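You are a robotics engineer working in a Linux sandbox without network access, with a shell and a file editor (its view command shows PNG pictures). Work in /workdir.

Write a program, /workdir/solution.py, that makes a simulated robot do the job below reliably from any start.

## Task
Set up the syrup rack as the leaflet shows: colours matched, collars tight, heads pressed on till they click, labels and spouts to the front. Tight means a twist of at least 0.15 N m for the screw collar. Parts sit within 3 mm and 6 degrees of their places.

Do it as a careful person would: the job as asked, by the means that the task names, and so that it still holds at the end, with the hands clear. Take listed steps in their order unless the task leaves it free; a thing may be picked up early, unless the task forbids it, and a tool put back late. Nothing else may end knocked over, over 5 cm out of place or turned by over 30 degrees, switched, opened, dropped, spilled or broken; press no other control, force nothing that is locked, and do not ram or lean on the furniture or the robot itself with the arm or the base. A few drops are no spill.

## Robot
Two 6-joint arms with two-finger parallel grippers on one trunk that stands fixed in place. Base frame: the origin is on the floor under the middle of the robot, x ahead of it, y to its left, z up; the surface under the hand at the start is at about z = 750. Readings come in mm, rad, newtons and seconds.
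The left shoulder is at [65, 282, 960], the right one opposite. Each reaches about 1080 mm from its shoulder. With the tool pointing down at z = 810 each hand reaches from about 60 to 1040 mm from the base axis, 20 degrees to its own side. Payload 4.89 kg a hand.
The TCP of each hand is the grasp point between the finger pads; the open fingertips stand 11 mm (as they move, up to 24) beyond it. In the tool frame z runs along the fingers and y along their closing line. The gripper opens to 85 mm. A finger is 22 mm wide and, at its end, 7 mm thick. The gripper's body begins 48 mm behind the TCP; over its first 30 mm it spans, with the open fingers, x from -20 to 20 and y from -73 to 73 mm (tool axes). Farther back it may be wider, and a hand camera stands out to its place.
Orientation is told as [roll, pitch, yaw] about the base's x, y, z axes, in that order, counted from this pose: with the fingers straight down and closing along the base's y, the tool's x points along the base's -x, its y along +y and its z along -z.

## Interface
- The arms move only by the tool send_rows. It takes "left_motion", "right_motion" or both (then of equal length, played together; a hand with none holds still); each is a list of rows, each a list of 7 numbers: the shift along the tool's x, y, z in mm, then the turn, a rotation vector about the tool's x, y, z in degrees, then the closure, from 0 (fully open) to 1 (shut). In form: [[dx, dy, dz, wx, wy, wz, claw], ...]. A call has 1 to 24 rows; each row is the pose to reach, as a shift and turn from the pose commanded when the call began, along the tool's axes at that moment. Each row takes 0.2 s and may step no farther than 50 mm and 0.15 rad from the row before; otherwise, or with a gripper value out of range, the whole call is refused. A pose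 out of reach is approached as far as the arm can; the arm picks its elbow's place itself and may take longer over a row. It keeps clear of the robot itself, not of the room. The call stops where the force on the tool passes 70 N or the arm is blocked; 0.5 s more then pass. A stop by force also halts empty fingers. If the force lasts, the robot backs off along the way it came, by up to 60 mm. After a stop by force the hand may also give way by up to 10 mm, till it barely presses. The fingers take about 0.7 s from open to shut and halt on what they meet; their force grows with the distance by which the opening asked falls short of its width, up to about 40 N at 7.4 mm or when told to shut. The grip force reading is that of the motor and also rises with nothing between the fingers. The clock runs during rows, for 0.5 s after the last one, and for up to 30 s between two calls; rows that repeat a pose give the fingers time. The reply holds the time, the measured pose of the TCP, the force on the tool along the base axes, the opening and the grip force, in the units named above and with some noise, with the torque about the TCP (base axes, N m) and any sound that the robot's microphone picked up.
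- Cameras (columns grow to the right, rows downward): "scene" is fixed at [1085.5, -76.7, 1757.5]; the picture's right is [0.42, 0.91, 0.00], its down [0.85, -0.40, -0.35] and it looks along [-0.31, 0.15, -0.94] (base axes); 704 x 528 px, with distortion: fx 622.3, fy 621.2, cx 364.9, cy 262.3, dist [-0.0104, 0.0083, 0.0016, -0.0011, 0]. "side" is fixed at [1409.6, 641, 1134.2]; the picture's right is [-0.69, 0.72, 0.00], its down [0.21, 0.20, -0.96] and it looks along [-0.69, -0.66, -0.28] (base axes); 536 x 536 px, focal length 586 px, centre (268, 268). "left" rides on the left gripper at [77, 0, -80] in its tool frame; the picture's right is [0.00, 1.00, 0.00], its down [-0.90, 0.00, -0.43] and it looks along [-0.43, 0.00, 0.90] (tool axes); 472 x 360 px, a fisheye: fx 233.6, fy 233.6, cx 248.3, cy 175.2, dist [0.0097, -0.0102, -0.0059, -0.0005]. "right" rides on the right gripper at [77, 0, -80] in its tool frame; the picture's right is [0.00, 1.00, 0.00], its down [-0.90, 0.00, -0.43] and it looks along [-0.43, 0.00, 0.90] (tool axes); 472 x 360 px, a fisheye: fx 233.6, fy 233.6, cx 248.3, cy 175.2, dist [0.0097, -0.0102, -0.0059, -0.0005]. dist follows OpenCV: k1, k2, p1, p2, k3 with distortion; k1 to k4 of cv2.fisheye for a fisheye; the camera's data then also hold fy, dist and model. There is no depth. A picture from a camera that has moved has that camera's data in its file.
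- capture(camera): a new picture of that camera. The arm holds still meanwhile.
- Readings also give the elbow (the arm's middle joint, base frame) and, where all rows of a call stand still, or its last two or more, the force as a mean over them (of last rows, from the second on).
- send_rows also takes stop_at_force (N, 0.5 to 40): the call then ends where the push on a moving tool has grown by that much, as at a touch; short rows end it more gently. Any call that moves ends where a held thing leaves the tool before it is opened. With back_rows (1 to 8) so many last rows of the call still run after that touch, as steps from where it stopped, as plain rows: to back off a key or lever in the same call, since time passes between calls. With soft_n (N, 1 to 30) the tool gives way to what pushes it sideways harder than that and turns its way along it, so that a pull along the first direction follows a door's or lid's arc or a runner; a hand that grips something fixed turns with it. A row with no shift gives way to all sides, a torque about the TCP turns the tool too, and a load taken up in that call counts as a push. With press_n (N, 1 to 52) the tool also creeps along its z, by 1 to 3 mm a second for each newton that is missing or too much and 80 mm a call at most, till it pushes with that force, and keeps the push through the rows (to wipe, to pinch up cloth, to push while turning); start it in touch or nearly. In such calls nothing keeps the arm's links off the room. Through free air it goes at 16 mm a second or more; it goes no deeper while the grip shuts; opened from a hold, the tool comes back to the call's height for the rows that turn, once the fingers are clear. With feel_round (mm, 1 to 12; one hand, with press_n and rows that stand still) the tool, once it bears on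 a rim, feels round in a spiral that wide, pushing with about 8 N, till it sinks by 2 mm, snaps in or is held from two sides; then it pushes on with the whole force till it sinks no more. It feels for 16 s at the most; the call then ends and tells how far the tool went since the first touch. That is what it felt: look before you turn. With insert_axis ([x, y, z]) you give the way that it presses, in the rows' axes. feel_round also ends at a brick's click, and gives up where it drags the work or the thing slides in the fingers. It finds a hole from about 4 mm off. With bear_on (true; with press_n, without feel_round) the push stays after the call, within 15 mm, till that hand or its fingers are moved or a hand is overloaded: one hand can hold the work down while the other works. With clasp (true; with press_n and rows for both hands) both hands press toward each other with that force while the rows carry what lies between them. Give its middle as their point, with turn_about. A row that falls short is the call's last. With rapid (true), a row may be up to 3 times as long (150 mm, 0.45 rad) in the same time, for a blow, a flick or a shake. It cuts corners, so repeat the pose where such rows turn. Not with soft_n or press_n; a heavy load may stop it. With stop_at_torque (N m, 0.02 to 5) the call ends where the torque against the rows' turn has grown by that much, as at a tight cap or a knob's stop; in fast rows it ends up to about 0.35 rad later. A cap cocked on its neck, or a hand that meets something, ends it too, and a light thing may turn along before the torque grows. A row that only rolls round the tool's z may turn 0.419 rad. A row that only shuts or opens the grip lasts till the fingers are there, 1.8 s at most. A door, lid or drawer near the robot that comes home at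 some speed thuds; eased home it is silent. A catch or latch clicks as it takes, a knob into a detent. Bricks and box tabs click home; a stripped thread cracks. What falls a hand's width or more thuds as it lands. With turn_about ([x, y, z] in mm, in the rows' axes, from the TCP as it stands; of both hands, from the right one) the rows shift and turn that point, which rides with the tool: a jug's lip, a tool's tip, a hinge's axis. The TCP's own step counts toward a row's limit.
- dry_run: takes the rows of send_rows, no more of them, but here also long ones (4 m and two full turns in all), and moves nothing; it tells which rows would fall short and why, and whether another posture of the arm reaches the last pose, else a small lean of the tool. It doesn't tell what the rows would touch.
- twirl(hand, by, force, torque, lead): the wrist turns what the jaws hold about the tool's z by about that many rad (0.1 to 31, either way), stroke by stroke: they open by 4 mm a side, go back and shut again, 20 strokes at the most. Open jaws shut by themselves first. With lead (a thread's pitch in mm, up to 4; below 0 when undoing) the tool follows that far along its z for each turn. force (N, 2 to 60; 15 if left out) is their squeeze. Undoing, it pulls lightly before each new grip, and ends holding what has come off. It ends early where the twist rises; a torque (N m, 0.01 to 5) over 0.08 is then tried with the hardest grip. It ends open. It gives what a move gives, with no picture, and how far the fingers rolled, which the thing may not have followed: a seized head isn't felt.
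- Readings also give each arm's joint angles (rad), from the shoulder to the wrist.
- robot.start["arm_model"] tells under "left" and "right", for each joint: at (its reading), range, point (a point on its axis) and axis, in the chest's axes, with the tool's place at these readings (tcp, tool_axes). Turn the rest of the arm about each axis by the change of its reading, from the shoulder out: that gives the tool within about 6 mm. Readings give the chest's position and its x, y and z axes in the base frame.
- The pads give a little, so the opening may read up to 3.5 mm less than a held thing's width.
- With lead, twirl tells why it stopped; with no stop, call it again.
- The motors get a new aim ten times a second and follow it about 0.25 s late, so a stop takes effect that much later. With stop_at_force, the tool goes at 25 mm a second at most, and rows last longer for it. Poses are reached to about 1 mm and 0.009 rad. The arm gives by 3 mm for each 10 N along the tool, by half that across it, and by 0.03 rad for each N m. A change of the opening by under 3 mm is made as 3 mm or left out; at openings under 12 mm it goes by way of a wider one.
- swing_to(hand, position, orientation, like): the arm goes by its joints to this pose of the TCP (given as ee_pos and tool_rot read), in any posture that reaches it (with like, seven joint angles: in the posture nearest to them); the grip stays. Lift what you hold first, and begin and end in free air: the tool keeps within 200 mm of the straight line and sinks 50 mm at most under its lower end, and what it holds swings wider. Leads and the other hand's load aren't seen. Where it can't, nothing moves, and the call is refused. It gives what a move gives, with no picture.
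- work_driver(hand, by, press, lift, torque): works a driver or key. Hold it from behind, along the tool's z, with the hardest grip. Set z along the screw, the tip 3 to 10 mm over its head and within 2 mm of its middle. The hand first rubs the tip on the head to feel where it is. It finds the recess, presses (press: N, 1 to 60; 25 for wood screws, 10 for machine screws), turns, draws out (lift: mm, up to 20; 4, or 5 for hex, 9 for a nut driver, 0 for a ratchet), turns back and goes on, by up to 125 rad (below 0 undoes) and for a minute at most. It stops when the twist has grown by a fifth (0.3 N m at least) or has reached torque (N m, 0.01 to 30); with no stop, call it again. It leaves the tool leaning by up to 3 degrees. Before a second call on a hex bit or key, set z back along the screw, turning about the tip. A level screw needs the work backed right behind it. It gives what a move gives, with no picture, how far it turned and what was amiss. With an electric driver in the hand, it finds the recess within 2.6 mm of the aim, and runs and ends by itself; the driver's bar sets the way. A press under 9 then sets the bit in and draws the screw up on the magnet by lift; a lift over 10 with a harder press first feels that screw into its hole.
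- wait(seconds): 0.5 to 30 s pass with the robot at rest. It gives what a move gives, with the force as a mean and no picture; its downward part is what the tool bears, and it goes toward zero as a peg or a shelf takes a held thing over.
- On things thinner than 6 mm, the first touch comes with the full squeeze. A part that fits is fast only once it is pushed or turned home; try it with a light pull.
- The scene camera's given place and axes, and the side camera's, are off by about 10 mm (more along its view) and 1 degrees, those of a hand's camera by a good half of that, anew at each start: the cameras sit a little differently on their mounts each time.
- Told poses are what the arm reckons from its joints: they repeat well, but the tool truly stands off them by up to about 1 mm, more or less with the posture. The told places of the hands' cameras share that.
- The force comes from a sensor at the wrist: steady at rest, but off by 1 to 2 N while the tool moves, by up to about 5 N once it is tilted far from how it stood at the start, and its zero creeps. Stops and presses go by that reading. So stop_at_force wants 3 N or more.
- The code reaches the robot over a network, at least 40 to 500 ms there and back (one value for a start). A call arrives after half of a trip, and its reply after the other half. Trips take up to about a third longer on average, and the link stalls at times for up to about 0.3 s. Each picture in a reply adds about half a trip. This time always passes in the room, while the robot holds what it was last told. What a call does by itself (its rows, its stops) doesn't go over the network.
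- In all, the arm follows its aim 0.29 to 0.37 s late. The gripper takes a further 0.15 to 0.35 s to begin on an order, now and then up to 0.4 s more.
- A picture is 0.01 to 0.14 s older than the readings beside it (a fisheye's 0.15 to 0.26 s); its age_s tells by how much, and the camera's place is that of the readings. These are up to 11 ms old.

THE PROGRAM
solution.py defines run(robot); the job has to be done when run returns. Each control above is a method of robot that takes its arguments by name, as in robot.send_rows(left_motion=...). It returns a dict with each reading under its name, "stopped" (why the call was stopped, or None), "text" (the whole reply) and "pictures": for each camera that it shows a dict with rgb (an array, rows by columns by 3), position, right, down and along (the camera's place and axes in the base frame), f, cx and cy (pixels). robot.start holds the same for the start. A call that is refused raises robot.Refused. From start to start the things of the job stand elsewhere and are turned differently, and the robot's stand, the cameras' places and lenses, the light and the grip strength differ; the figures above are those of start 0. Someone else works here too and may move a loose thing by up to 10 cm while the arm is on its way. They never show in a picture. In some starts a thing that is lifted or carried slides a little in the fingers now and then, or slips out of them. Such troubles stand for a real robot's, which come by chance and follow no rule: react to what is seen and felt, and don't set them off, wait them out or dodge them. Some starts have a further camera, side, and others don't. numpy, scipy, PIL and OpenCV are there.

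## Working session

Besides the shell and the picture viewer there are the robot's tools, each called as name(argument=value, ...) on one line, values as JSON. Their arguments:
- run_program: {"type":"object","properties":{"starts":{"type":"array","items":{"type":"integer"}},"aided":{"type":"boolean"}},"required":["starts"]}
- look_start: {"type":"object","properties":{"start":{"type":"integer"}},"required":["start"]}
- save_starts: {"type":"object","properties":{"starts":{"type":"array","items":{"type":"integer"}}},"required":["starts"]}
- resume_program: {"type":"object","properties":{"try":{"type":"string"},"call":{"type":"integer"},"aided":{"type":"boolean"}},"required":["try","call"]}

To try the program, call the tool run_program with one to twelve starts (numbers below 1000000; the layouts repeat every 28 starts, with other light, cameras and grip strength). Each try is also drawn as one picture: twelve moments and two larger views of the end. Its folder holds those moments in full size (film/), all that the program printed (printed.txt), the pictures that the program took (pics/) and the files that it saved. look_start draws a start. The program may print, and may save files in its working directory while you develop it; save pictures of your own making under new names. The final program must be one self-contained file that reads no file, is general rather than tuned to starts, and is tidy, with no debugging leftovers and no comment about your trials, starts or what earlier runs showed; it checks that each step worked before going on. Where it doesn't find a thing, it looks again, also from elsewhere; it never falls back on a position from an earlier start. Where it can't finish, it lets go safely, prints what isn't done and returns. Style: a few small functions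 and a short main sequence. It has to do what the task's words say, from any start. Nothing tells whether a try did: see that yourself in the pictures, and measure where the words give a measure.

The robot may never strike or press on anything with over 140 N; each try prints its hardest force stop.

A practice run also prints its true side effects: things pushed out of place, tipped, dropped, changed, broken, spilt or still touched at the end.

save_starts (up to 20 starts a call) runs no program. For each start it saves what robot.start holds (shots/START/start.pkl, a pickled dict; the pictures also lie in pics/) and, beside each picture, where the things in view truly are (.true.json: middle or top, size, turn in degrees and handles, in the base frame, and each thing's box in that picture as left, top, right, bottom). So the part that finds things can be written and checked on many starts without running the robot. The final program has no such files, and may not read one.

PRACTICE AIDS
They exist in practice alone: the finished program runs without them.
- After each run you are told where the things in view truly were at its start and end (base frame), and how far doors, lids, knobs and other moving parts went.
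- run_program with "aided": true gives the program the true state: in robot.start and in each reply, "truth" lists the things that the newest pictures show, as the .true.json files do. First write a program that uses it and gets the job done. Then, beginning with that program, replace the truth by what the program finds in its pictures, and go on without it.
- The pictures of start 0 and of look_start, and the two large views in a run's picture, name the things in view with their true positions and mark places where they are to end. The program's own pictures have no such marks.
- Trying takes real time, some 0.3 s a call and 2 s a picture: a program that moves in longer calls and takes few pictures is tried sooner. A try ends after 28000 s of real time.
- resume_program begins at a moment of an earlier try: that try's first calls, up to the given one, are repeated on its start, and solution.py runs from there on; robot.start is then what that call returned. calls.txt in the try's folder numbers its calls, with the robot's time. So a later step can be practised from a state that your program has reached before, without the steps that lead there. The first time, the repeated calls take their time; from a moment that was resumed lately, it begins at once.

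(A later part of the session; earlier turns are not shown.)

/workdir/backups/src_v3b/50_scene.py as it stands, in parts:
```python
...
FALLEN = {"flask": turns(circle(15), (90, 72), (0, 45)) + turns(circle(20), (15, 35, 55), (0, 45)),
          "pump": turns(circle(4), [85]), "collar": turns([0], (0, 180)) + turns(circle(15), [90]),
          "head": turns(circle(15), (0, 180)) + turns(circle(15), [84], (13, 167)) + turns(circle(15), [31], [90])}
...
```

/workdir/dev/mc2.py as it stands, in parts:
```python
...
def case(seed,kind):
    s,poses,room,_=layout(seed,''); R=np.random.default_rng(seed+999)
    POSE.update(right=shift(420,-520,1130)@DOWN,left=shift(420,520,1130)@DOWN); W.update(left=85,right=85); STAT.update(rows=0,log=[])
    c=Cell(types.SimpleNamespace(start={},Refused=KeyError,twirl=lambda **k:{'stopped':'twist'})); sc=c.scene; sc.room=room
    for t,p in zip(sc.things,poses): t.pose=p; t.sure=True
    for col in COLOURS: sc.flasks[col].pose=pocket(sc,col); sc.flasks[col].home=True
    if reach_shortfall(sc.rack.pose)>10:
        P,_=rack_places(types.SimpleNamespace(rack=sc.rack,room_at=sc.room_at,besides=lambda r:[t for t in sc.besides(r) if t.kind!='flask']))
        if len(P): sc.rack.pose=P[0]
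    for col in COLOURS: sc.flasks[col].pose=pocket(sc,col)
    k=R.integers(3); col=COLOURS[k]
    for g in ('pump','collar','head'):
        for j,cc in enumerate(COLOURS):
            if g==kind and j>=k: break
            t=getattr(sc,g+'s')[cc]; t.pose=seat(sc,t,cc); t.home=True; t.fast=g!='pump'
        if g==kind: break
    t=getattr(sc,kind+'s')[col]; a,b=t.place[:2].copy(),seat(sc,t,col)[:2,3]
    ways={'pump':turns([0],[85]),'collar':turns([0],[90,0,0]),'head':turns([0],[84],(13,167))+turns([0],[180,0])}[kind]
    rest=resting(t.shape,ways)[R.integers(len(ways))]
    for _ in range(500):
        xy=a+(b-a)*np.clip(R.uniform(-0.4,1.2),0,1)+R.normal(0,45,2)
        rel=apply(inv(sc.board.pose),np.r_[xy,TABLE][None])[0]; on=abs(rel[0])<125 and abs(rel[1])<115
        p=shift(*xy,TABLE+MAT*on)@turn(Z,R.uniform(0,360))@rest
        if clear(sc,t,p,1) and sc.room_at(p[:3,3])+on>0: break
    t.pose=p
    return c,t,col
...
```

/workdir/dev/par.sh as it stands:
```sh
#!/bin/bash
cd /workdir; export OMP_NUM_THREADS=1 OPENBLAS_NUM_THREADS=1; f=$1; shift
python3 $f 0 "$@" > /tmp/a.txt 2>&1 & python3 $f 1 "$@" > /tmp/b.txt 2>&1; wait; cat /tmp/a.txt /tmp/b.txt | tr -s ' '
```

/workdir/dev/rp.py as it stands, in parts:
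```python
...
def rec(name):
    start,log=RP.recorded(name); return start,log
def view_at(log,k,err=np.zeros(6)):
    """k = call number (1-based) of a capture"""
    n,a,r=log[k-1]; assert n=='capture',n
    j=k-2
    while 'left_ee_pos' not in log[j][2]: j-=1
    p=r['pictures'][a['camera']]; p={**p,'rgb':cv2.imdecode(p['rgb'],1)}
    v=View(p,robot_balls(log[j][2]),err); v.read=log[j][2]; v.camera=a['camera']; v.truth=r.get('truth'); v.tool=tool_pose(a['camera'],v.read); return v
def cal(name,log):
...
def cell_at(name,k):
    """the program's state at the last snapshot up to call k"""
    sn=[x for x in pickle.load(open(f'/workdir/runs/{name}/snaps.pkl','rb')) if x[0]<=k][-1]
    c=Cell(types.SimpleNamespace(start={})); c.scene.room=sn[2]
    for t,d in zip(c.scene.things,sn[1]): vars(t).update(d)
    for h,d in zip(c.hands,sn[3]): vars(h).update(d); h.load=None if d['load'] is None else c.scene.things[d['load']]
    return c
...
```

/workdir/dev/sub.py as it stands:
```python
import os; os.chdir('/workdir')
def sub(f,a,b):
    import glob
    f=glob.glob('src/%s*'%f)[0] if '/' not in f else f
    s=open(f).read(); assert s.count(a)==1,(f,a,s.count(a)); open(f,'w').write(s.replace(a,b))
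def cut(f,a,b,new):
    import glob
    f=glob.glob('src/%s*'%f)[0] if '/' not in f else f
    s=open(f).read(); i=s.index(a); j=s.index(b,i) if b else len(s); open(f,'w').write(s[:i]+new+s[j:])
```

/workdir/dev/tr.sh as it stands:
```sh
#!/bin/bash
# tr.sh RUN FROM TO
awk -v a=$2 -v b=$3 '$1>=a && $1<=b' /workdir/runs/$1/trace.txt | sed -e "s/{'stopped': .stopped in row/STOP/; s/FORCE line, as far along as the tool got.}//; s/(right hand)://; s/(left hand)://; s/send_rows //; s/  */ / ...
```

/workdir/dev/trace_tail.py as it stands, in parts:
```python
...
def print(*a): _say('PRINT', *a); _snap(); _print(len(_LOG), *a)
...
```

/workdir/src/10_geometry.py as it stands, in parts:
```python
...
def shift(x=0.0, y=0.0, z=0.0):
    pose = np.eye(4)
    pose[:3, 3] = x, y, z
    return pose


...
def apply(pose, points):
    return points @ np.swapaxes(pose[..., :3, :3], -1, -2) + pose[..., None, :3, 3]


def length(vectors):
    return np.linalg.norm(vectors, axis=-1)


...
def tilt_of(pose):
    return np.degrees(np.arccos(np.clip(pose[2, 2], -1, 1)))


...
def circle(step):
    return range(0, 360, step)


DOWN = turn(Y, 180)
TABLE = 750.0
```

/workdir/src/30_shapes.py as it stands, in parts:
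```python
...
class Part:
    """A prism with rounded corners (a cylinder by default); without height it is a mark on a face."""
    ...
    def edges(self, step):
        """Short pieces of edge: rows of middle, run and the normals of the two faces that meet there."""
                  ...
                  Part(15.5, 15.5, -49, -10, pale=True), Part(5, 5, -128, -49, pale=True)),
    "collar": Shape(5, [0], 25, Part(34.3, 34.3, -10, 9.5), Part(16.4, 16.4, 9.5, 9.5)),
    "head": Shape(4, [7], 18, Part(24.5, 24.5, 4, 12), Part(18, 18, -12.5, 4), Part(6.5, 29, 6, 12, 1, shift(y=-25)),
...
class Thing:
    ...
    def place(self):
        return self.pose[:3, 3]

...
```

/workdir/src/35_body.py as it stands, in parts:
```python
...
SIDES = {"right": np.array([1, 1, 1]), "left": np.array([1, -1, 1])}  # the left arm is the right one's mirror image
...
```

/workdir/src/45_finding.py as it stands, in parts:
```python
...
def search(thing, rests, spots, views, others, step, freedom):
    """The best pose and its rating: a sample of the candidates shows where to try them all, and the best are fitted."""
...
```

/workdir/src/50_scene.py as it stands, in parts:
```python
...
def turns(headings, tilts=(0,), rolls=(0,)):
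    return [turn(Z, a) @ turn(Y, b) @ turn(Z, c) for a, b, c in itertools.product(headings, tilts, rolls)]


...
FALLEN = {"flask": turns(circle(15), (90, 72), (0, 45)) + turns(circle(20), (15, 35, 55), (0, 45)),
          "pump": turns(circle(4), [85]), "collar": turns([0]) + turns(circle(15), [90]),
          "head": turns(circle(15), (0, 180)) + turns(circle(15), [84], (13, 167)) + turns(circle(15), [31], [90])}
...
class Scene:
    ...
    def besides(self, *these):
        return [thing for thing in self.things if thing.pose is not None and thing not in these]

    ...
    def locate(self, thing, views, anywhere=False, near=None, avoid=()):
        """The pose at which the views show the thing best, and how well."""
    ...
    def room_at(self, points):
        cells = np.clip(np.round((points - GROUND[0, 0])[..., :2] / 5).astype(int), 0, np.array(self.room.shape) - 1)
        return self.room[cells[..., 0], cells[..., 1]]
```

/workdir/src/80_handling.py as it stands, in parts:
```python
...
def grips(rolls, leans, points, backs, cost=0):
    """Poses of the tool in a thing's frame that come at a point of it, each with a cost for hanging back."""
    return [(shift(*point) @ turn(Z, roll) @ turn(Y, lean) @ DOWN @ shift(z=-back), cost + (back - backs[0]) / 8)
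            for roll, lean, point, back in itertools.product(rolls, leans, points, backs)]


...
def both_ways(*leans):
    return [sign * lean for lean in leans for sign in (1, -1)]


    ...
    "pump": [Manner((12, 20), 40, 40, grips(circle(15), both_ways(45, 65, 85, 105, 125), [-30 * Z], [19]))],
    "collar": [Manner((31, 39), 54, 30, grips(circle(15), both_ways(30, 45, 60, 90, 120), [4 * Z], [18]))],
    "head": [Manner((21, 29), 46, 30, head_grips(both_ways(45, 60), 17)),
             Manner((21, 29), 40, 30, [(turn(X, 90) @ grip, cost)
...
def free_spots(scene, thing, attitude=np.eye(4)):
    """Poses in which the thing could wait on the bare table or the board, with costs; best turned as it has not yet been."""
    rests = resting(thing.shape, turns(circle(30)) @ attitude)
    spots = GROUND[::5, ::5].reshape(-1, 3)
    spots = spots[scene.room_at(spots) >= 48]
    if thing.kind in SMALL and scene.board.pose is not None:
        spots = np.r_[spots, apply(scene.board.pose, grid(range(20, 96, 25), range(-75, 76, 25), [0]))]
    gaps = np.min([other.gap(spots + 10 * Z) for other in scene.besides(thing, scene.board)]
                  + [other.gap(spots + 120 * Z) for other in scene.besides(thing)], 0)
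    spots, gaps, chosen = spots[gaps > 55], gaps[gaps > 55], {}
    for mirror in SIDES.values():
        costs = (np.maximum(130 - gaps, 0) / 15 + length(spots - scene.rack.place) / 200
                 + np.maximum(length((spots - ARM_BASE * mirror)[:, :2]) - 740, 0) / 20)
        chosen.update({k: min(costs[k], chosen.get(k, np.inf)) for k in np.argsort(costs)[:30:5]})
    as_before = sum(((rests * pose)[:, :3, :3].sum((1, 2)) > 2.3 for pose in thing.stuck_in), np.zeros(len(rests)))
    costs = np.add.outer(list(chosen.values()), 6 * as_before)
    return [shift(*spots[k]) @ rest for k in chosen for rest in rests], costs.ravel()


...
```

View /workdir/view/c1.png

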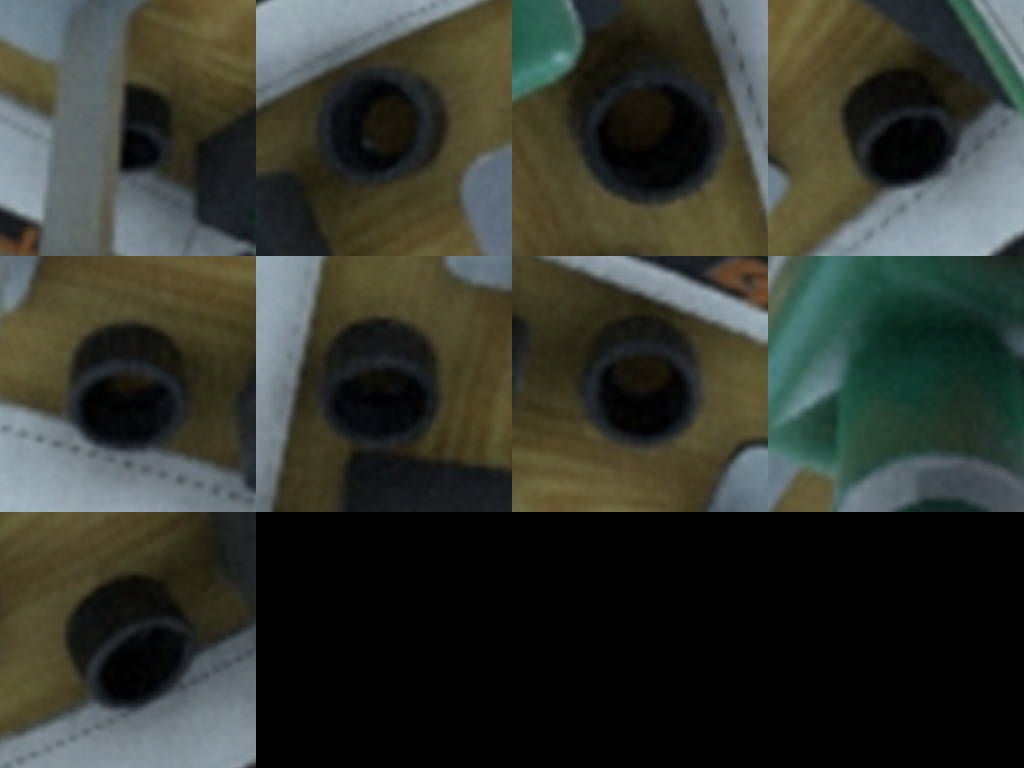

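```bash
cd /workdir; dev/tr.sh 030_start1102 355 406 190 | grep -E "locate|adopt|plan|stand_aside|PRINT" | head -40; grep -h "MOVED screw collar" runs/0{18,21,30}_*/trace.txt runs/0{15,16,26}_*/trace.txt | grep -E "> \[[ 0-9.-]* 7[5-9][0-9]\.\]" | grep -E "(89|9[0-9])[0-9]\.\] ->" | tr -s ' ' | cut -c1-110
```

```text
356 PRINT Setback: the collar slipped out of the fingers.
366 locate board -> (829.1 359.6 756.0 h0.1 t0.0) 0.74 (829.2 359.6 756.0 h0.0 t0.0) 
366 adopt board (829.1 359.6 756.0 h0.1 t0.0) -> (829.1 359.6 756.0 h0.1 t0.0) 
366 locate collar True -> (853.8 288.7 766.0 h2.4 t0.0) 0.21 (805.3 270.5 762.6 h9.5 t9.3) UNSURE err[109.3 62.5 2.6] h175.0 t180
366 locate collar True -> (694.8 209.4 760.4 h25.9 t83.9) 0.64 (805.3 270.5 762.6 h9.5 t9.3) UNSURE err[109.3 62.5 2.6] h175.0 t180
378 locate board -> (829.0 359.6 756.0 h0.1 t0.0) 0.76 (829.1 359.6 756.0 h0.1 t0.0) 
378 adopt board (829.0 359.6 756.0 h0.1 t0.0) -> (829.0 359.6 756.0 h0.1 t0.0) 
378 locate collar True -> (693.5 208.2 762.3 h-165.3 t110.6) 0.72 (805.3 270.5 762.6 h9.5 t9.3) UNSURE err[109.3 62.5 2.6] h175.0 t180
378 adopt collar (693.5 208.2 762.3 h-165.3 t110.6) -> (693.5 208.2 762.3 h-165.3 t110.6) err[-2.5 0.2 2.3] h175.0 t180
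378 plan collar -> (693.5 208.2 762.3 h-165.3 t110.6) err[-2.5 0.2 2.3] h175.0 t180
378 stand_aside collar
378 plan collar -> (693.5 208.2 762.3 h-165.3 t110.6) err[-2.5 0.2 2.3] h175.0 t180
378 plan collar -> (693.5 208.2 762.3 h-165.3 t110.6) err[-2.5 0.2 2.3] h175.0 t180
378 plan collar -> (693.5 208.2 762.3 h-165.3 t110.6) err[-2.5 0.2 2.3] h175.0 t180
378 plan orange head -> left (-0.0 -0.0 22.0 h-118.0 t180.0) (770.0 585.0 762.5 h0.0 t0.0) (829.0 287.4 768.5 h88.8 t0.0) err[-1. -0.9 0.5] h90.0 t0
393 PRINT Setback: the collar has to be taken anew.
393 plan collar -> (693.5 208.2 762.3 h-165.3 t110.6) err[-2.5 0.2 2.3] h175.0 t180
393 stand_aside collar
393 plan collar -> (693.5 208.2 762.3 h-165.3 t110.6) err[-2.5 0.2 2.3] h175.0 t180
393 plan collar -> (693.5 208.2 762.3 h-165.3 t110.6) err[-2.5 0.2 2.3] h175.0 t180
393 plan collar -> (693.5 208.2 762.3 h-165.3 t110.6) err[-2.5 0.2 2.3] h175.0 t180
393 PRINT Setback: no hand has a free grip on the collar.
405 locate board -> (829.2 359.5 755.9 h0.2 t0.0) 0.77 (829.0 359.6 756.0 h0.1 t0.0) 
405 adopt board (829.2 359.5 755.9 h0.2 t0.0) -> (829.2 359.5 755.9 h0.2 t0.0) 
405 locate collar True -> (693.6 208.8 761.3 h143.2 t106.6) 0.69 (693.5 208.2 762.3 h-165.3 t110.6) UNSURE err[-2.5 0.2 2.3] h175.0 t180
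405 adopt collar (693.6 208.8 761.3 h143.2 t106.6) -> (693.6 208.8 761.3 h143.2 t106.6) err[-2.4 0.8 1.3] h175.0 t180
405 plan collar -> (693.6 208.8 761.3 h143.2 t106.6) err[-2.4 0.8 1.3] h175.0 t180
405 stand_aside collar
405 plan collar -> (693.6 208.8 761.3 h143.2 t106.6) err[-2.4 0.8 1.3] h175.0 t180
405 plan collar -> (693.6 208.8 761.3 h143.2 t106.6) err[-2.4 0.8 1.3] h175.0 t180
405 plan collar -> (693.6 208.8 761.3 h143.2 t106.6) err[-2.4 0.8 1.3] h175.0 t180
405 PRINT Setback: no hand has a free grip on the collar.
229 !! MOVED screw collar0 [843. 287. 892.] -> [813. 221. 760.] yaw 90.0 -172.0 tilt 22 180 in tool [-1.1 0.4 
355 !! MOVED screw collar1 [734. 59. 892.] -> [696. 208. 760.] yaw -29.0 175.0 tilt 0 180
213 !! MOVED screw collar2 [801. 221. 960.] -> [852. 127. 760.] yaw 176.0 -173.0 tilt 4 0 in tool [ 0.2 0.2 16
408 !! MOVED screw collar2 [730. 26. 892.] -> [665. 127. 760.] yaw 106.0 140.0 tilt 0 180
312 !! MOVED screw collar2 [804. 8. 892.] -> [855. 46. 767.] yaw 98.0 -113.0 tilt 0 90
221 !! MOVED screw collar2 [795. 224. 958.] -> [806. 220. 766.] yaw -96.0 -76.0 tilt 9 0 in tool [ 2. 0.8 17.3
350 !! MOVED screw collar2 [710. 243. 952.] -> [710. 243. 766.] yaw 106.0 114.0 tilt 1 0 in tool [-1.6 0. 16.8
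```

```bash
cd /workdir; python3 - <<'E'
exec(open('/workdir/dev/sub.py').read())
sub('30','Part(16.4, 16.4, 9.5, 9.5)),','Part(16.4, 16.4, 9.5, 9.5), Part(28, 28, 10, 10, at=DOWN)),')
sub('50','"collar": turns([0]) + turns(circle(15), [90]),','"collar": turns([0], (0, 180)) + turns(circle(15), [90]),')
E
ls dev; grep -H "MOVED screw collar" runs/0{18,21,30}_*/trace.txt runs/0{15,16,26}_*/trace.txt | grep -E "> \[[ 0-9.-]* 7[5-9][0-9]\.\]" | tr -s ' ' | cut -c1-130; grep -H "collar slipped" runs/0*/printed.txt
```

```text
base.py
build.py
data.py
dry.py
env.py
fall_cases.py
fall_eval.py
find_eval.py
handview.py
kin.py
lw.py
mc.py
mc2.py
mcf.sh
mk_bench.py
mont.py
par.sh
replay.py
rp.py
show.py
stage_tail.py
stage_tail_old.py
stuck.py
sub.py
survey_tail.py
t10.py
t11.py
t11b.py
t12.py
t13.py
t14.py
t16.py
t17.py
t2.py
t20.py
t21.py
t22.py
t23.py
t24.py
t25.py
t26.py
t27.py
t28.py
t3.py
t4.py
t5.py
t6.py
t7.py
t8.py
t9.py
t_cal.py
tr.sh
trace_tail.py
traced.txt
truth.py
runs/018_start113/trace.txt:751 !! MOVED screw collar0 [811. 188. 766.] -> [809. 191. 766.] yaw 90.0 89.0 tilt 0 0
runs/018_start113/trace.txt:784 !! MOVED screw collar0 [813. 189. 766.] -> [810. 190. 766.] yaw 91.0 90.0 tilt 0 0
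runs/018_start113/trace.txt:790 !! MOVED screw collar2 [805. 330. 765.] -> [806. 335. 765.] yaw -74.0 -75.0 tilt 2 1
runs/018_start113/trace.txt:1260 !! MOVED screw collar2 [ 664. -118. 803.] -> [ 642. -156. 760.] yaw -71.0 18.0 tilt 44 180 in too
runs/018_start113/trace.txt:1612 !! MOVED screw collar1 [811. 264. 766.] -> [790. 228. 766.] yaw 89.0 104.0 tilt 0 0
runs/018_start113/trace.txt:1612 !! MOVED screw collar0 [811. 190. 766.] -> [774. 300. 766.] yaw 91.0 102.0 tilt 0 0
runs/018_start113/trace.txt:1614 !! MOVED screw collar1 [790. 228. 766.] -> [774. 230. 766.] yaw 104.0 111.0 tilt 0 0
runs/018_start113/trace.txt:1614 !! MOVED screw collar0 [774. 300. 766.] -> [749. 298. 766.] yaw 102.0 109.0 tilt 0 0
runs/018_start116/trace.txt:188 !! MOVED screw collar2 [832. 248. 883.] -> [834. 265. 766.] yaw -149.0 -139.0 tilt 18 0 in tool [ 
runs/018_start116/trace.txt:231 !! MOVED screw collar1 [825. 167. 856.] -> [822. 182. 766.] yaw 90.0 97.0 tilt 24 0 in tool [ 1. 0
runs/018_start117/trace.txt:170 !! MOVED screw collar2 [816. 282. 766.] -> [847. 221. 766.] yaw 90.0 12.0 tilt 0 0
runs/018_start117/trace.txt:170 !! MOVED screw collar1 [844. 212. 842.] -> [816. 282. 766.] yaw 12.0 90.0 tilt 13 0 in tool [ 0.6 
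runs/018_start118/trace.txt:261 !! MOVED screw collar0 [822. 82. 876.] -> [816. 74. 766.] yaw 92.0 88.0 tilt 23 0 in tool [ 0.8 0.
runs/018_start120/trace.txt:190 !! MOVED screw collar2 [815. 432. 766.] -> [815. 376. 766.] yaw 90.0 94.0 tilt 0 0
runs/018_start120/trace.txt:190 !! MOVED screw collar1 [821. 364. 880.] -> [815. 432. 766.] yaw 88.0 90.0 tilt 21 0 in tool [ 1.7 
runs/018_start120/trace.txt:294 !! MOVED screw collar1 [820. 438. 855.] -> [812. 447. 766.] yaw 88.0 93.0 tilt 25 0 in tool [ 0.9 
runs/018_start121/trace.txt:212 !! MOVED screw collar2 [823. 387. 837.] -> [817. 400. 766.] yaw 89.0 98.0 tilt 19 0 in tool [-0.8 
runs/018_start125/trace.txt:287 !! MOVED screw collar0 [818. 186. 839.] -> [817. 185. 766.] yaw 90.0 89.0 tilt 16 0 in tool [-1.2 
runs/018_start129/trace.txt:213 !! MOVED screw collar2 [865. 282. 766.] -> [857. 204. 766.] yaw 90.0 92.0 tilt 0 0
runs/018_start129/trace.txt:213 !! MOVED screw collar1 [869. 209. 849.] -> [865. 282. 766.] yaw 91.0 90.0 tilt 19 0 in tool [ 0.2 
runs/018_start130/trace.txt:764 !! MOVED screw collar2 [825. 318. 871.] -> [833. 317. 766.] yaw -33.0 -23.0 tilt 12 0 in tool [-1.
runs/018_start130/trace.txt:908 !! MOVED screw collar1 [826. 255. 849.] -> [825. 253. 766.] yaw 89.0 92.0 tilt 16 0 in tool [-1.2 
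runs/018_start136/trace.txt:118 !! MOVED screw collar2 [865. 282. 766.] -> [886. 285. 766.] yaw 90.0 73.0 tilt 0 0
runs/018_start136/trace.txt:279 !! MOVED screw collar2 [884. 285. 766.] -> [895. 287. 766.] yaw 73.0 63.0 tilt 0 0 in tool [-18.1 
runs/021_start114/trace.txt:229 !! MOVED screw collar0 [843. 287. 892.] -> [813. 221. 760.] yaw 90.0 -172.0 tilt 22 180 in tool [-
runs/021_start128/trace.txt:200 !! MOVED screw collar0 [815. 187. 766.] -> [815. 183. 766.] yaw 90.0 90.0 tilt 0 0 in tool [ 1.5 -
runs/021_start128/trace.txt:203 !! MOVED screw collar0 [815. 183. 766.] -> [812. 187. 767.] yaw 90.0 99.0 tilt 0 3 in tool [ 0.9 -
runs/021_start142/trace.txt:346 !! MOVED screw collar1 [833. 361. 864.] -> [824. 366. 766.] yaw 89.0 86.0 tilt 22 0 in tool [ 0.5 
runs/021_start147/trace.txt:243 !! MOVED screw collar2 [570. 410. 778.] -> [573. 409. 760.] yaw 61.0 67.0 tilt 0 0 in tool [ 0.1 0
runs/021_start147/trace.txt:347 !! MOVED screw collar2 [594. 415. 852.] -> [548. 448. 760.] yaw 65.0 45.0 tilt 23 180 in tool [ 1.
runs/030_start1102/trace.txt:355 !! MOVED screw collar1 [734. 59. 892.] -> [696. 208. 760.] yaw -29.0 175.0 tilt 0 180
runs/030_start1104/trace.txt:213 !! MOVED screw collar2 [801. 221. 960.] -> [852. 127. 760.] yaw 176.0 -173.0 tilt 4 0 in tool [ 0
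runs/030_start1105/trace.txt:408 !! MOVED screw collar2 [730. 26. 892.] -> [665. 127. 760.] yaw 106.0 140.0 tilt 0 180
runs/030_start1108/trace.txt:249 !! MOVED screw collar2 [805. 344. 766.] -> [828. 246. 766.] yaw 10.0 18.0 tilt 0 0 in tool [ 0.9 
runs/030_start1109/trace.txt:312 !! MOVED screw collar2 [804. 8. 892.] -> [855. 46. 767.] yaw 98.0 -113.0 tilt 0 90
runs/030_start1109/trace.txt:370 !! MOVED screw collar2 [744. 462. 769.] -> [747. 466. 768.] yaw 139.0 93.0 tilt 100 90 in tool [ 
runs/030_start1110/trace.txt:221 !! MOVED screw collar1 [818. 260. 766.] -> [823. 264. 766.] yaw 90.0 97.0 tilt 0 0
runs/030_start1110/trace.txt:221 !! MOVED screw collar2 [795. 224. 958.] -> [806. 220. 766.] yaw -96.0 -76.0 tilt 9 0 in tool [ 2.
runs/030_start1112/trace.txt:350 !! MOVED screw collar2 [710. 243. 952.] -> [710. 243. 766.] yaw 106.0 114.0 tilt 1 0 in tool [-1.
runs/030_start1116/trace.txt:148 !! MOVED screw collar0 [865. 138. 766.] -> [891. 144. 766.] yaw 90.0 68.0 tilt 0 0
runs/030_start1122/trace.txt:155 !! MOVED screw collar0 [815. 288. 766.] -> [813. 303. 766.] yaw 90.0 89.0 tilt 0 0
runs/030_start1122/trace.txt:155 !! MOVED screw collar1 [815. 360. 766.] -> [815. 374. 766.] yaw 90.0 89.0 tilt 0 0
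runs/030_start1122/trace.txt:155 !! MOVED screw collar2 [815. 432. 766.] -> [817. 446. 766.] yaw 90.0 88.0 tilt 0 0
runs/015_start75/trace.txt:301 !! MOVED screw collar0 [816. 188. 801.] -> [815. 181. 766.] yaw 90.0 96.0 tilt 0 0 in tool [ 0.9 -0
runs/016_start82/trace.txt:232 !! MOVED screw collar2 [866. 331. 801.] -> [866. 331. 766.] yaw 90.0 77.0 tilt 0 0 in tool [-2. 1. 
runs/026_start1049/trace.txt:283 !! MOVED screw collar2 [830. 341. 766.] -> [827. 342. 766.] yaw 133.0 133.0 tilt 0 0 in tool [ 1.
runs/026_start1057/trace.txt:250 !! MOVED screw collar1 [865. 161. 801.] -> [866. 161. 766.] yaw 90.0 79.0 tilt 0 0 in tool [ 0.5 
runs/026_start150/trace.txt:329 !! MOVED screw collar0 [917. 288. 766.] -> [884. 364. 766.] yaw 90.0 89.0 tilt 0 0 in tool [ 1.4 -
runs/026_start37/trace.txt:231 !! MOVED screw collar2 [815. 382. 766.] -> [817. 307. 766.] yaw 90.0 84.0 tilt 0 0 in tool [ 0.5 -0
runs/015_start75/printed.txt:301 the collar slipped out of the fingers
runs/016_start82/printed.txt:232 the collar slipped out of the fingers
runs/018_start116/printed.txt:189 the collar slipped out of the fingers
runs/018_start116/printed.txt:232 the collar slipped out of the fingers
runs/018_start117/printed.txt:171 the collar slipped out of the fingers
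runs/018_start118/printed.txt:262 the collar slipped out of the fingers
runs/018_start120/printed.txt:191 the collar slipped out of the fingers
runs/018_start120/printed.txt:295 the collar slipped out of the fingers
runs/018_start121/printed.txt:213 the collar slipped out of the fingers
runs/018_start121/printed.txt:232 the collar slipped out of the fingers
runs/018_start125/printed.txt:288 the collar slipped out of the fingers
runs/018_start129/printed.txt:214 the collar slipped out of the fingers
runs/018_start130/printed.txt:765 the collar slipped out of the fingers
runs/018_start130/printed.txt:909 the collar slipped out of the fingers
runs/021_start114/printed.txt:230 the collar slipped out of the fingers
runs/021_start142/printed.txt:347 the collar slipped out of the fingers
runs/021_start147/printed.txt:348 the collar slipped out of the fingers
runs/021_start147/printed.txt:579 the collar slipped out of the fingers
runs/026_start1057/printed.txt:250 Setback: the collar slipped out of the fingers.
runs/027_start2011/printed.txt:Setback: the collar slipped out of the fingers.
runs/030_start1102/printed.txt:356 Setback: the collar slipped out of the fingers.
runs/030_start1104/printed.txt:214 Setback: the collar slipped out of the fingers.
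runs/030_start1105/printed.txt:409 Setback: the collar slipped out of the fingers.
runs/030_start1109/printed.txt:313 Setback: the collar slipped out of the fingers.
runs/030_start1110/printed.txt:222 Setback: the collar slipped out of the fingers.
runs/030_start1112/printed.txt:351 Setback: the collar slipped out of the fingers.
```

```bash
cd /workdir; cat dev/fall_cases.py; cat dev/fall_eval.py; ls cache | head -30; cat dev/find_eval.py
```

```text
exec(open('/workdir/dev/rp.py').read())
import re
cases=[]
for d in sorted(glob.glob('/workdir/runs/018_*')):
    name=os.path.basename(d); st,L=rec(name); E=cal(name,L); seen=set()
    for line in open(d+'/trace.txt'):
        m=re.match(r'\s*(\d+)\s+locate +(\w+) head +True +-> .*UNSURE.*true h(\S+) t(\d+)',line)
        if not m: continue
        k=int(m[1])
        if k in seen: continue
        seen.add(k)
        ks=[j+1 for j in range(max(0,k-14),k) if L[j][0]=='capture'][-4:]
        if len(ks)<4 or ks[-1]!=k: continue
        tr=[t for j in ks for t in (L[j-1][2].get('truth') or []) if t['name']==m[2]+' pump head']
        if not tr: continue
        vs=[view_at(L,j,E[L[j-1][1]['camera']]) for j in ks]
        if max(length(v.eye-tr[-1]['centre']) for v in vs)>330: continue
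        c=cell_at(name,k-1)
        key=(name,m[2],tuple(tr[-1]['centre']))
        if key in seen: continue
        seen.add(key)
        cases.append((name,k,m[2],ks,tr[-1]))
pickle.dump(cases,open('/workdir/cache/fall_cases.pkl','wb')); print(len(cases))
exec(open('/workdir/dev/rp.py').read())
if len(sys.argv)>2: exec(open(sys.argv[2]).read())
cases=pickle.load(open('/workdir/cache/fall_cases.pkl','rb')); part=int(sys.argv[1]); last=None; bad=0; t0=time.time()
for name,k,col,ks,t in cases[part::2]:
    if name!=last: st,L=rec(name); E=cal(name,L); last=name
    vs=[view_at(L,j,E[L[j-1][1]['camera']]) for j in ks]; c=cell_at(name,k-1); sc=c.scene; h=sc.heads[col]
    for x in sc.things: x.failed_grips=[]
    sc.find(sc.board,vs); h.fell=True
    place=np.array(t['centre'],float)+[12,-9,0]
    if h.pose is None or length(h.place-place)<40: h.pose=shift(*place[:2]+[20,10],764)
    pose,r=sc.locate(h,vs,True,place)
    e=apply(pose,np.array([[0,-14.,0]]))[0]-t['centre']; dt=tilt_of(pose)-t['tilt']
    wrong=length(e)>5 or abs(dt)>22; bad+=wrong
    if wrong or r<0.5 or len(sys.argv)>3: print('BAD' if wrong else '   ',name[9:],k,col,'true t',t['tilt'],'z',t['centre'][2],'got t%d z%.1f'%(tilt_of(pose),pose[2,3]),'e',e.round(1),'r %.2f'%r)
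print('bad',bad,'of',len(cases[part::2]),'%.0f s'%(time.time()-t0))
bench
cal0.pkl
cal1.pkl
cal10.pkl
cal11.pkl
cal12.pkl
cal13.pkl
cal14.pkl
cal15.pkl
cal16.pkl
cal19.pkl
cal2.pkl
cal20.pkl
cal21.pkl
cal22.pkl
cal23.pkl
cal25.pkl
cal26.pkl
cal27.pkl
cal3.pkl
cal4.pkl
cal5.pkl
cal6.pkl
cal7.pkl
cal8.pkl
cal9.pkl
cal_014_start29.pkl
cal_014_start30.pkl
cal_014_start32.pkl
cal_014_start33.pkl
# finding on the recorded surveys: par.sh dev/find_eval.py big|all [starts]
exec(open('/workdir/dev/rp.py').read())
S=[int(a) for a in sys.argv[3:]] or BENCH
for s in S[int(sys.argv[1])::2]:
    V,T=bench(s); th=true_things(T); sc=Scene(); out=[]; t0=time.process_time(); bad=[]
    for t in sc.things:
        if t.kind in SMALL and sys.argv[2]=='big': continue
        r=sc.find(t,V if t.kind in SMALL else V[:12])
        c=[x for x in th if str(x)==str(t)]
        if t.pose is None: bad.append(f'{t} NONE {r:.2f}'); continue
        x=min(c,key=lambda x:length(x.place-t.place)); e=length(x.place-t.place)
        if t.kind=='pump': e=length(apply(t.pose,np.array([[0,0,-48.]]))[0]-x.t['centre'])
        if e>(25 if t.kind=='leaflet' else 5) or (t.kind=='flask' and abs(tilt_of(t.pose)-x.t['tilt'])>4): bad.append(f'{t} e{e:.0f} {r:.2f}')
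        out.append('%02.0f'%(r*100))
    print(s,*out,'%.0fs'%(time.process_time()-t0),*['BAD '+b for b in bad],flush=True)
```

```bash
cd /workdir; cat > dev/drop_eval.py <<'E'
# perception of dropped small parts on recorded close looks: par.sh dev/drop_eval.py KIND [patch]
exec(open('/workdir/dev/rp.py').read())
import re
kind=sys.argv[2]
if len(sys.argv)>3: exec(open(sys.argv[3]).read())
names=[os.path.basename(os.path.dirname(f)) for f in sorted(glob.glob('/workdir/runs/0[123]*/trace.txt')) if os.path.exists(os.path.dirname(f)+'/snaps.pkl') and re.search(kind+r' +True +-> ',open(f).read())]
for name in names[int(sys.argv[1])::2]:
    if name<'018': continue
    st,L=rec(name); E=cal(name,L); seen={}
    for line in open(f'/workdir/runs/{name}/trace.txt'):
        m=re.match(r'\s*(\d+)\s+locate +(\w+ )?'+kind+r' +True +-> ',line)
        if not m: continue
        k=int(m[1]); ks=[j+1 for j in range(max(0,k-14),k) if L[j][0]=='capture'][-4:]
        if k in seen or len(ks)<4 or ks[-1]!=k: continue
        seen[k]=1; col=(m[2] or '').strip()
        tn={'collar':'screw collar','head':col+' pump head','pump':col+' pump'}[kind]
        vs=[view_at(L,j,E[L[j-1][1]['camera']]) for j in ks]
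        tr=[t for j in ks for t in (L[j-1][2].get('truth') or []) if t['name']==tn and t['centre'][2]<800 and max(length(v.eye-t['centre']) for v in vs)<345]
        if not tr: continue
        c=cell_at(name,k-1); sc=c.scene
        lost=[x for x in sc.things if x.kind==kind and not x.sure and (kind=='collar' or x.colour==col)]
        if not lost: continue
        h=lost[0]; tr=[t for t in tr if all(length(o.place-t['centre'])>8 for o in sc.besides(h) if o.kind==kind=='collar')]
        if not tr: continue
        t=tr[-1]; key=(col,*np.round(np.array(t['centre'])/10))
        seen[key]=seen.get(key,0)+1
        if seen[key]>2: continue
        h.fell=True; h.missed_at=[]; place=np.array(t['centre'],float)+[12,-9,0]
        if h.pose is None or length(h.place-place)<40: h.pose=shift(*place[:2]+[20,10],764)
        t0=time.time(); pose,r=sc.locate(h,vs,True,place)
        e=apply(pose,np.array([{'pump':(0,0,-48.),'head':(0,-14.,0)}.get(kind,(0,0,0.))]))[0]-t['centre']; dt=tilt_of(pose)-t['tilt']
        print('BAD' if length(e)>5 or abs(dt)>22 else 'ok ',name,k,col,'true t',t['tilt'],np.round(t['centre']),'got t%d'%tilt_of(pose),'e',e.round(1),'r %.2f %.0fs'%(r,time.time()-t0),flush=True)
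E
time dev/par.sh dev/drop_eval.py collar
```

```text
ok 018_start116 198 true t 0 [834. 265. 766.] got t0 e [ 0.1 -1.1 -0. ] r 0.79 1s
ok 018_start116 241 true t 0 [822. 182. 766.] got t0 e [ 0.3 -1.1 -0. ] r 0.86 1s
ok 018_start118 272 true t 0 [816. 74. 766.] got t0 e [ 0.4 0.3 -0. ] r 0.95 1s
ok 018_start121 223 true t 0 [817. 400. 766.] got t0 e [0.3 1.4 0. ] r 0.89 1s
ok 018_start121 242 true t 0 [817. 402. 766.] got t0 e [0.2 0.7 0. ] r 0.89 1s
ok 018_start129 224 true t 0 [857. 204. 766.] got t0 e [-0.3 0.9 0. ] r 0.95 1s
BAD 018_start136 329 true t 0 [894. 287. 766.] got t5 e [-174.5 171.5 -6.4] r 0.75 1s
ok 018_start136 395 true t 0 [721. 459. 760.] got t1 e [-2.1 -0.7 -1.2] r 0.85 1s
ok 021_start128 432 true t 0 [812. 187. 766.] got t0 e [ 1.5 0.8 -0. ] r 0.82 1s
ok 021_start147 358 true t 180 [548. 448. 760.] got t179 e [ 1.7 0.2 -0.6] r 0.88 1s
BAD 021_start147 520 true t 180 [569. 410. 760.] got t1 e [225.7 125.8 0. ] r 0.66 1s
BAD 021_start147 545 true t 180 [568. 411. 760.] got t2 e [226.4 124.5 0.9] r 0.49 1s
ok 025_start1008 299 true t 0 [917. 269. 766.] got t0 e [-0.4 0.9 -0. ] r 0.95 1s
ok 025_start1008 309 true t 0 [917. 269. 766.] got t0 e [-0.2 0.8 -0. ] r 0.95 1s
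ok 026_start150 344 true t 0 [884. 364. 766.] got t0 e [ 1.3 -0.1 -0. ] r 0.88 1s
ok 026_start150 355 true t 0 [884. 364. 766.] got t0 e [ 1.1 -0.1 -0. ] r 0.88 1s
ok 030_start1102 378 true t 180 [696. 208. 760.] got t178 e [-1.4 -0.2 -0.1] r 0.88 1s
ok 030_start1102 405 true t 180 [696. 208. 760.] got t178 e [-1.2 -0.2 -0.2] r 0.86 1s
ok 030_start1105 419 true t 180 [665. 127. 760.] got t178 e [-0.1 2.1 -1.3] r 0.83 1s
ok 030_start1105 462 true t 180 [665. 127. 760.] got t178 e [-0.2 2. -1.1] r 0.81 2s
ok 030_start1109 323 true t 90 [855. 46. 767.] got t99 e [ 2.4 -2.6 -0.3] r 0.59 2s
ok 030_start1109 355 true t 90 [855. 46. 767.] got t90 e [ 0.8 -1.4 0.2] r 0.55 3s
ok 030_start1109 380 true t 90 [747. 466. 768.] got t89 e [ 0.2 -1.8 -0.9] r 0.51 1s
ok 030_start1109 405 true t 0 [745. 458. 760.] got t0 e [ 1. -1.1 -0.2] r 0.65 1s
ok 030_start1112 360 true t 0 [710. 243. 766.] got t0 e [ 0.6 1.2 -0. ] r 0.92 3s
ok 030_start1112 387 true t 0 [697. 460. 760.] got t0 e [ 0.8 0.7 -0.7] r 0.50 1s
ok 018_start113 1245 true t 0 [806. 344. 766.] got t0 e [-1.5 -0.4 -0.2] r 0.87 1s
ok 018_start113 1273 true t 180 [ 642. -156. 760.] got t179 e [-0.7 0.1 0.1] r 0.66 1s
ok 018_start113 1366 true t 180 [ 642. -156. 760.] got t178 e [-0.8 0.3 -0.4] r 0.80 1s
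BAD 018_start113 1668 true t 0 [749. 298. 766.] got t0 e [ 24.1 -68.7 -0.2] r 0.90 1s
ok 018_start117 181 true t 0 [847. 221. 766.] got t0 e [ 0.4 -0.1 -0. ] r 0.91 1s
ok 018_start120 202 true t 0 [815. 376. 766.] got t0 e [-0.4 1.6 0. ] r 0.95 1s
ok 018_start120 305 true t 0 [812. 447. 766.] got t0 e [-0.1 0.8 0. ] r 0.96 1s
ok 018_start125 298 true t 0 [817. 185. 766.] got t0 e [-0.4 0.7 0. ] r 0.95 1s
ok 018_start130 774 true t 0 [833. 317. 766.] got t0 e [-0.1 2. -0.3] r 0.89 1s
ok 021_start114 240 true t 180 [813. 221. 760.] got t179 e [-0.8 -0.1 -1.2] r 0.89 2s
ok 021_start142 356 true t 0 [824. 366. 766.] got t0 e [-0.4 -1. -0. ] r 0.95 1s
ok 025_start1001 280 true t 0 [860. 166. 766.] got t0 e [ 0.7 0.4 -0. ] r 0.89 1s
ok 026_start1057 258 true t 0 [866. 161. 766.] got t0 e [0.2 2.4 0. ] r 0.86 2s
ok 026_start37 246 true t 0 [817. 307. 766.] got t0 e [ 0.2 1. -0. ] r 0.86 2s
ok 026_start37 257 true t 0 [817. 307. 766.] got t0 e [ 0.2 1.4 -0. ] r 0.79 2s
ok 030_start1104 234 true t 0 [852. 127. 760.] got t0 e [-0.9 -1. -0.9] r 0.88 1s
ok 030_start1108 274 true t 0 [828. 246. 766.] got t0 e [-0.6 1.8 -0. ] r 0.80 1s
ok 030_start1110 231 true t 0 [806. 220. 766.] got t0 e [ 1. -0.2 -0. ] r 0.88 1s
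ok 030_start1122 1609 true t 0 [817. 446. 766.] got t1 e [ 0.5 0.4 -0.4] r 0.61 1s
real	1m5.762s
user	1m47.393s
sys	0m2.988s
```

```bash
cd /workdir; python3 - <<'E'
exec(open('/workdir/dev/sub.py').read())
sub('80','both_ways(30, 45, 60, 90, 120), [4 * Z], [18]))],','''both_ways(30, 45, 60, 90, 120), [4 * Z], [18])
                      + grips(circle(15), [*both_ways(135, 150, 165), 180], [-2 * Z], [18]))],''')
sub('80','''    spots, gaps, chosen = spots[gaps > 55], gaps[gaps > 55], {}
    for mirror in SIDES.values():
        costs = (np.maximum(130 - gaps, 0) / 15 + length(spots - scene.rack.place) / 200
''','''    spots, gaps, chosen = spots[gaps > 55], gaps[gaps > 55], {}
    cramped = np.maximum(130 - gaps, 0) / 15 + np.maximum(120 - scene.room_at(spots), 0) / 15 * (spots[:, 2] < TABLE + 1)
    for mirror in SIDES.values():
        costs = (cramped + length(spots - scene.rack.place) / 200
''')
sub('dev/mc2.py',"'collar':turns([0],[90,0,0])","'collar':turns([0],[90,180,180])")
E
time dev/par.sh dev/mc2.py 0 40 collar | cut -c1-200
```

```text
0 OK 3s tilt 180 board [171. -42.] rack [-339. 48.] | l:collar 15>165 ANY LYING l:collar 30>150 ANY LYING l:collar 30>60 ANY
2 OK 2s tilt 180 board [ 53. -31.] rack [-245. 56.] | l:collar 30>150 ANY LYING l:collar 30>60 ANY
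4 FAIL 9s tilt 90 board [-38. 62.] rack [-289. -162.] | l:green_head 10>10
6 OK 2s tilt 90 board [ -64. -198.] rack [37. 84.] | l:collar 33>120 ANY LYING l:collar 45>45 ANY
8 OK 2s tilt 90 board [ -51. -152.] rack [-85. 66.] | l:collar 45>135 ANY LYING r:collar 60>30 ANY
10 OK 2s tilt 90 board [102. 4.] rack [-279. 217.] | l:collar 0>90 ANY LYING l:collar 0>90 ANY LYING l:collar 60>30 ANY
12 OK 3s tilt 90 board [ -10. -144.] rack [ 71. -89.] | l:collar 30>60 ANY
14 OK 6s tilt 180 board [ 85. 167.] rack [ 27. 450.] | l:collar 30>150 ANY LYING l:collar 30>60 ANY
16 OK 8s tilt 180 board [ 45. -114.] rack [-193. 1.] | l:collar 0>180 ANY LYING l:collar 30>150 ANY LYING l:collar 30>60 ANY
18 OK 5s tilt 180 board [-109. -254.] rack [ 48. -66.] | r:collar 15>165 ANY LYING r:collar 30>150 ANY LYING r:collar 45>45 ANY
20 OK 7s tilt 90 board [ -7. -172.] rack [ 39. -106.] | l:collar 15>90 ANY LYING l:collar 0>90 ANY LYING l:collar 30>60 ANY
22 OK 6s tilt 180 board [110. 53.] rack [-222. 261.] | l:collar 30>150 ANY LYING l:collar 30>60 ANY
24 OK 6s tilt 180 board [ 107. -213.] rack [-115. -104.] | r:collar 30>150 ANY LYING r:collar 45>45 ANY
26 OK 10s tilt 180 board [ 27. -237.] rack [-8. 67.] | l:collar 15>165 ANY LYING l:collar 30>150 ANY LYING l:collar 0>90 ANY LYING l:collar 45>45 ANY
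28 OK 3s tilt 90 board [ 10. -337.] rack [25. 95.] | r:collar 15>90 ANY LYING r:collar 30>60 ANY
30 OK 4s tilt 180 board [90. 40.] rack [-327. 48.] | l:collar 30>150 ANY LYING l:collar 45>45 ANY
32 OK 7s tilt 180 board [ 78. -45.] rack [-292. 38.] | l:collar 0>180 ANY LYING l:collar 30>150 ANY LYING l:collar 30>60 ANY
34 OK 2s tilt 180 board [108. 116.] rack [-78. 391.] | l:collar 30>150 ANY LYING l:collar 45>45 ANY
36 OK 3s tilt 90 board [72. 7.] rack [-193. 202.] | l:collar 0>90 ANY LYING l:collar 33>60 ANY
38 OK 4s tilt 90 board [33. 30.] rack [262. 104.] | l:collar 0>90 ANY LYING l:collar 45>45 ANY
1 OK 4s tilt 180 board [ 57. -30.] rack [-90. 245.] | l:collar 0>180 ANY LYING l:collar 30>150 ANY LYING l:collar 30>60 ANY
3 OK 5s tilt 180 board [ 56. -153.] rack [-142. 22.] | l:collar 15>165 ANY LYING l:collar 30>150 ANY LYING l:collar 45>45 ANY
5 OK 1s tilt 90 board [120. -73.] rack [273. 50.] | l:collar 30>60 ANY
7 OK 5s tilt 180 board [ 54. -82.] rack [-67. 212.] | l:collar 0>180 ANY LYING l:collar 30>150 ANY LYING l:collar 45>45 ANY
9 OK 2s tilt 90 board [ 95. -170.] rack [ 82. -135.] | l:collar 0>90 ANY LYING l:collar 30>60 ANY
11 OK 2s tilt 90 board [ 45. -66.] rack [ 127. -154.] | l:collar 33>60 ANY
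13 OK 3s tilt 90 board [ 138. -290.] rack [ 7. -105.] | r:collar 0>90 ANY LYING r:collar 45>45 ANY
15 OK 5s tilt 180 board [ 41. -130.] rack [ 43. 133.] | r:collar 15>165 ANY LYING r:collar 30>150 ANY LYING r:collar 45>45 ANY
17 OK 2s tilt 90 board [ 99. -81.] rack [ 167. -122.] | l:collar 33>60 ANY
19 OK 14s tilt 180 board [ 63. -38.] rack [-221. 140.] | l:collar 0>180 ANY LYING l:collar 30>150 ANY LYING l:collar 47>45 ANY
21 OK 10s tilt 180 board [110. -38.] rack [-272. -10.] | l:collar 45>135 ANY LYING l:collar 0>90 ANY LYING l:collar 0>90 ANY LYING l:collar 0>90 ANY LYING l:collar 60>30 ANY
23 FAIL 5s tilt 90 board [15. 20.] rack [ 172. -237.] NOGRIP | l:green_head 30>30 r:orange_head 10>10
25 OK 2s tilt 90 board [ 86. -15.] rack [-311. -19.] | l:collar 30>60 ANY
27 OK 4s tilt 90 board [ 55. -147.] rack [-151. 37.] | l:collar 0>90 ANY LYING l:collar 45>45 ANY
29 OK 4s tilt 180 board [157. -90.] rack [-139. -199.] | l:collar 0>180 ANY LYING l:collar 30>150 ANY LYING l:collar 45>45 ANY
31 OK 1s tilt 90 board [131. 19.] rack [ 207. -271.] | l:collar 0>90 ANY LYING l:collar 45>45 ANY
33 OK 6s tilt 180 board [78. 4.] rack [ -18. -248.] | l:collar 45>135 ANY LYING r:collar 60>30 ANY
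35 OK 4s tilt 180 board [174. -93.] rack [ 196. -276.] | l:collar 30>150 ANY LYING l:collar 0>90 ANY LYING l:collar 0>90 ANY LYING l:collar 47>45 ANY
37 OK 3s tilt 90 board [150. -94.] rack [-220. -112.] | l:collar 0>90 ANY LYING l:collar 45>45 ANY
39 OK 3s tilt 90 board [93. 31.] rack [ 55. 317.] | l:collar 0>90 ANY LYING l:collar 0>90 ANY LYING l:collar 60>30 ANY
real	1m55.928s
user	2m25.375s
sys	0m1.791s
```

```bash
cd /workdir; cat > /tmp/room.py <<'E'
exec(open('/workdir/dev/rp.py').read())
ims=[]
for name in ('030_start1120','030_start1110','030_start1102','030_start1105','030_start1109','028_start2001'):
    c=cell_at(name,150); sc=c.scene; im=cv2.applyColorMap(np.clip(sc.room*2,0,255).astype(np.uint8),cv2.COLORMAP_VIRIDIS)
    im=cv2.resize(im,None,fx=2.5,fy=2.5,interpolation=cv2.INTER_NEAREST)
    for t in sc.besides():
        for p in apply(t.pose,t.shape.edges[:,0]): cv2.circle(im,(int((p[1]+640)/2),int((p[0]-420)/2)),0,(255,255,255),-1)
    h=sc.heads['green']; G,C=free_spots(sc,h)
    for g,cst in zip(G[::12],C[::12]): p=g[:3,3]; cv2.circle(im,(int((p[1]+640)/2),int((p[0]-420)/2)),3,(0,0,255),-1); cv2.putText(im,'%.0f'%cst,(int((p[1]+640)/2)+3,int((p[0]-420)/2)),0,0.35,(0,0,255))
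    cv2.putText(im,name,(5,290),0,0.5,(255,255,255)); ims.append(im)
cv2.imwrite('/workdir/view/room.png',np.vstack([np.hstack(ims[i:i+2]) for i in (0,2,4)]))
E
python3 /tmp/room.py
```

```text
(no output)
```

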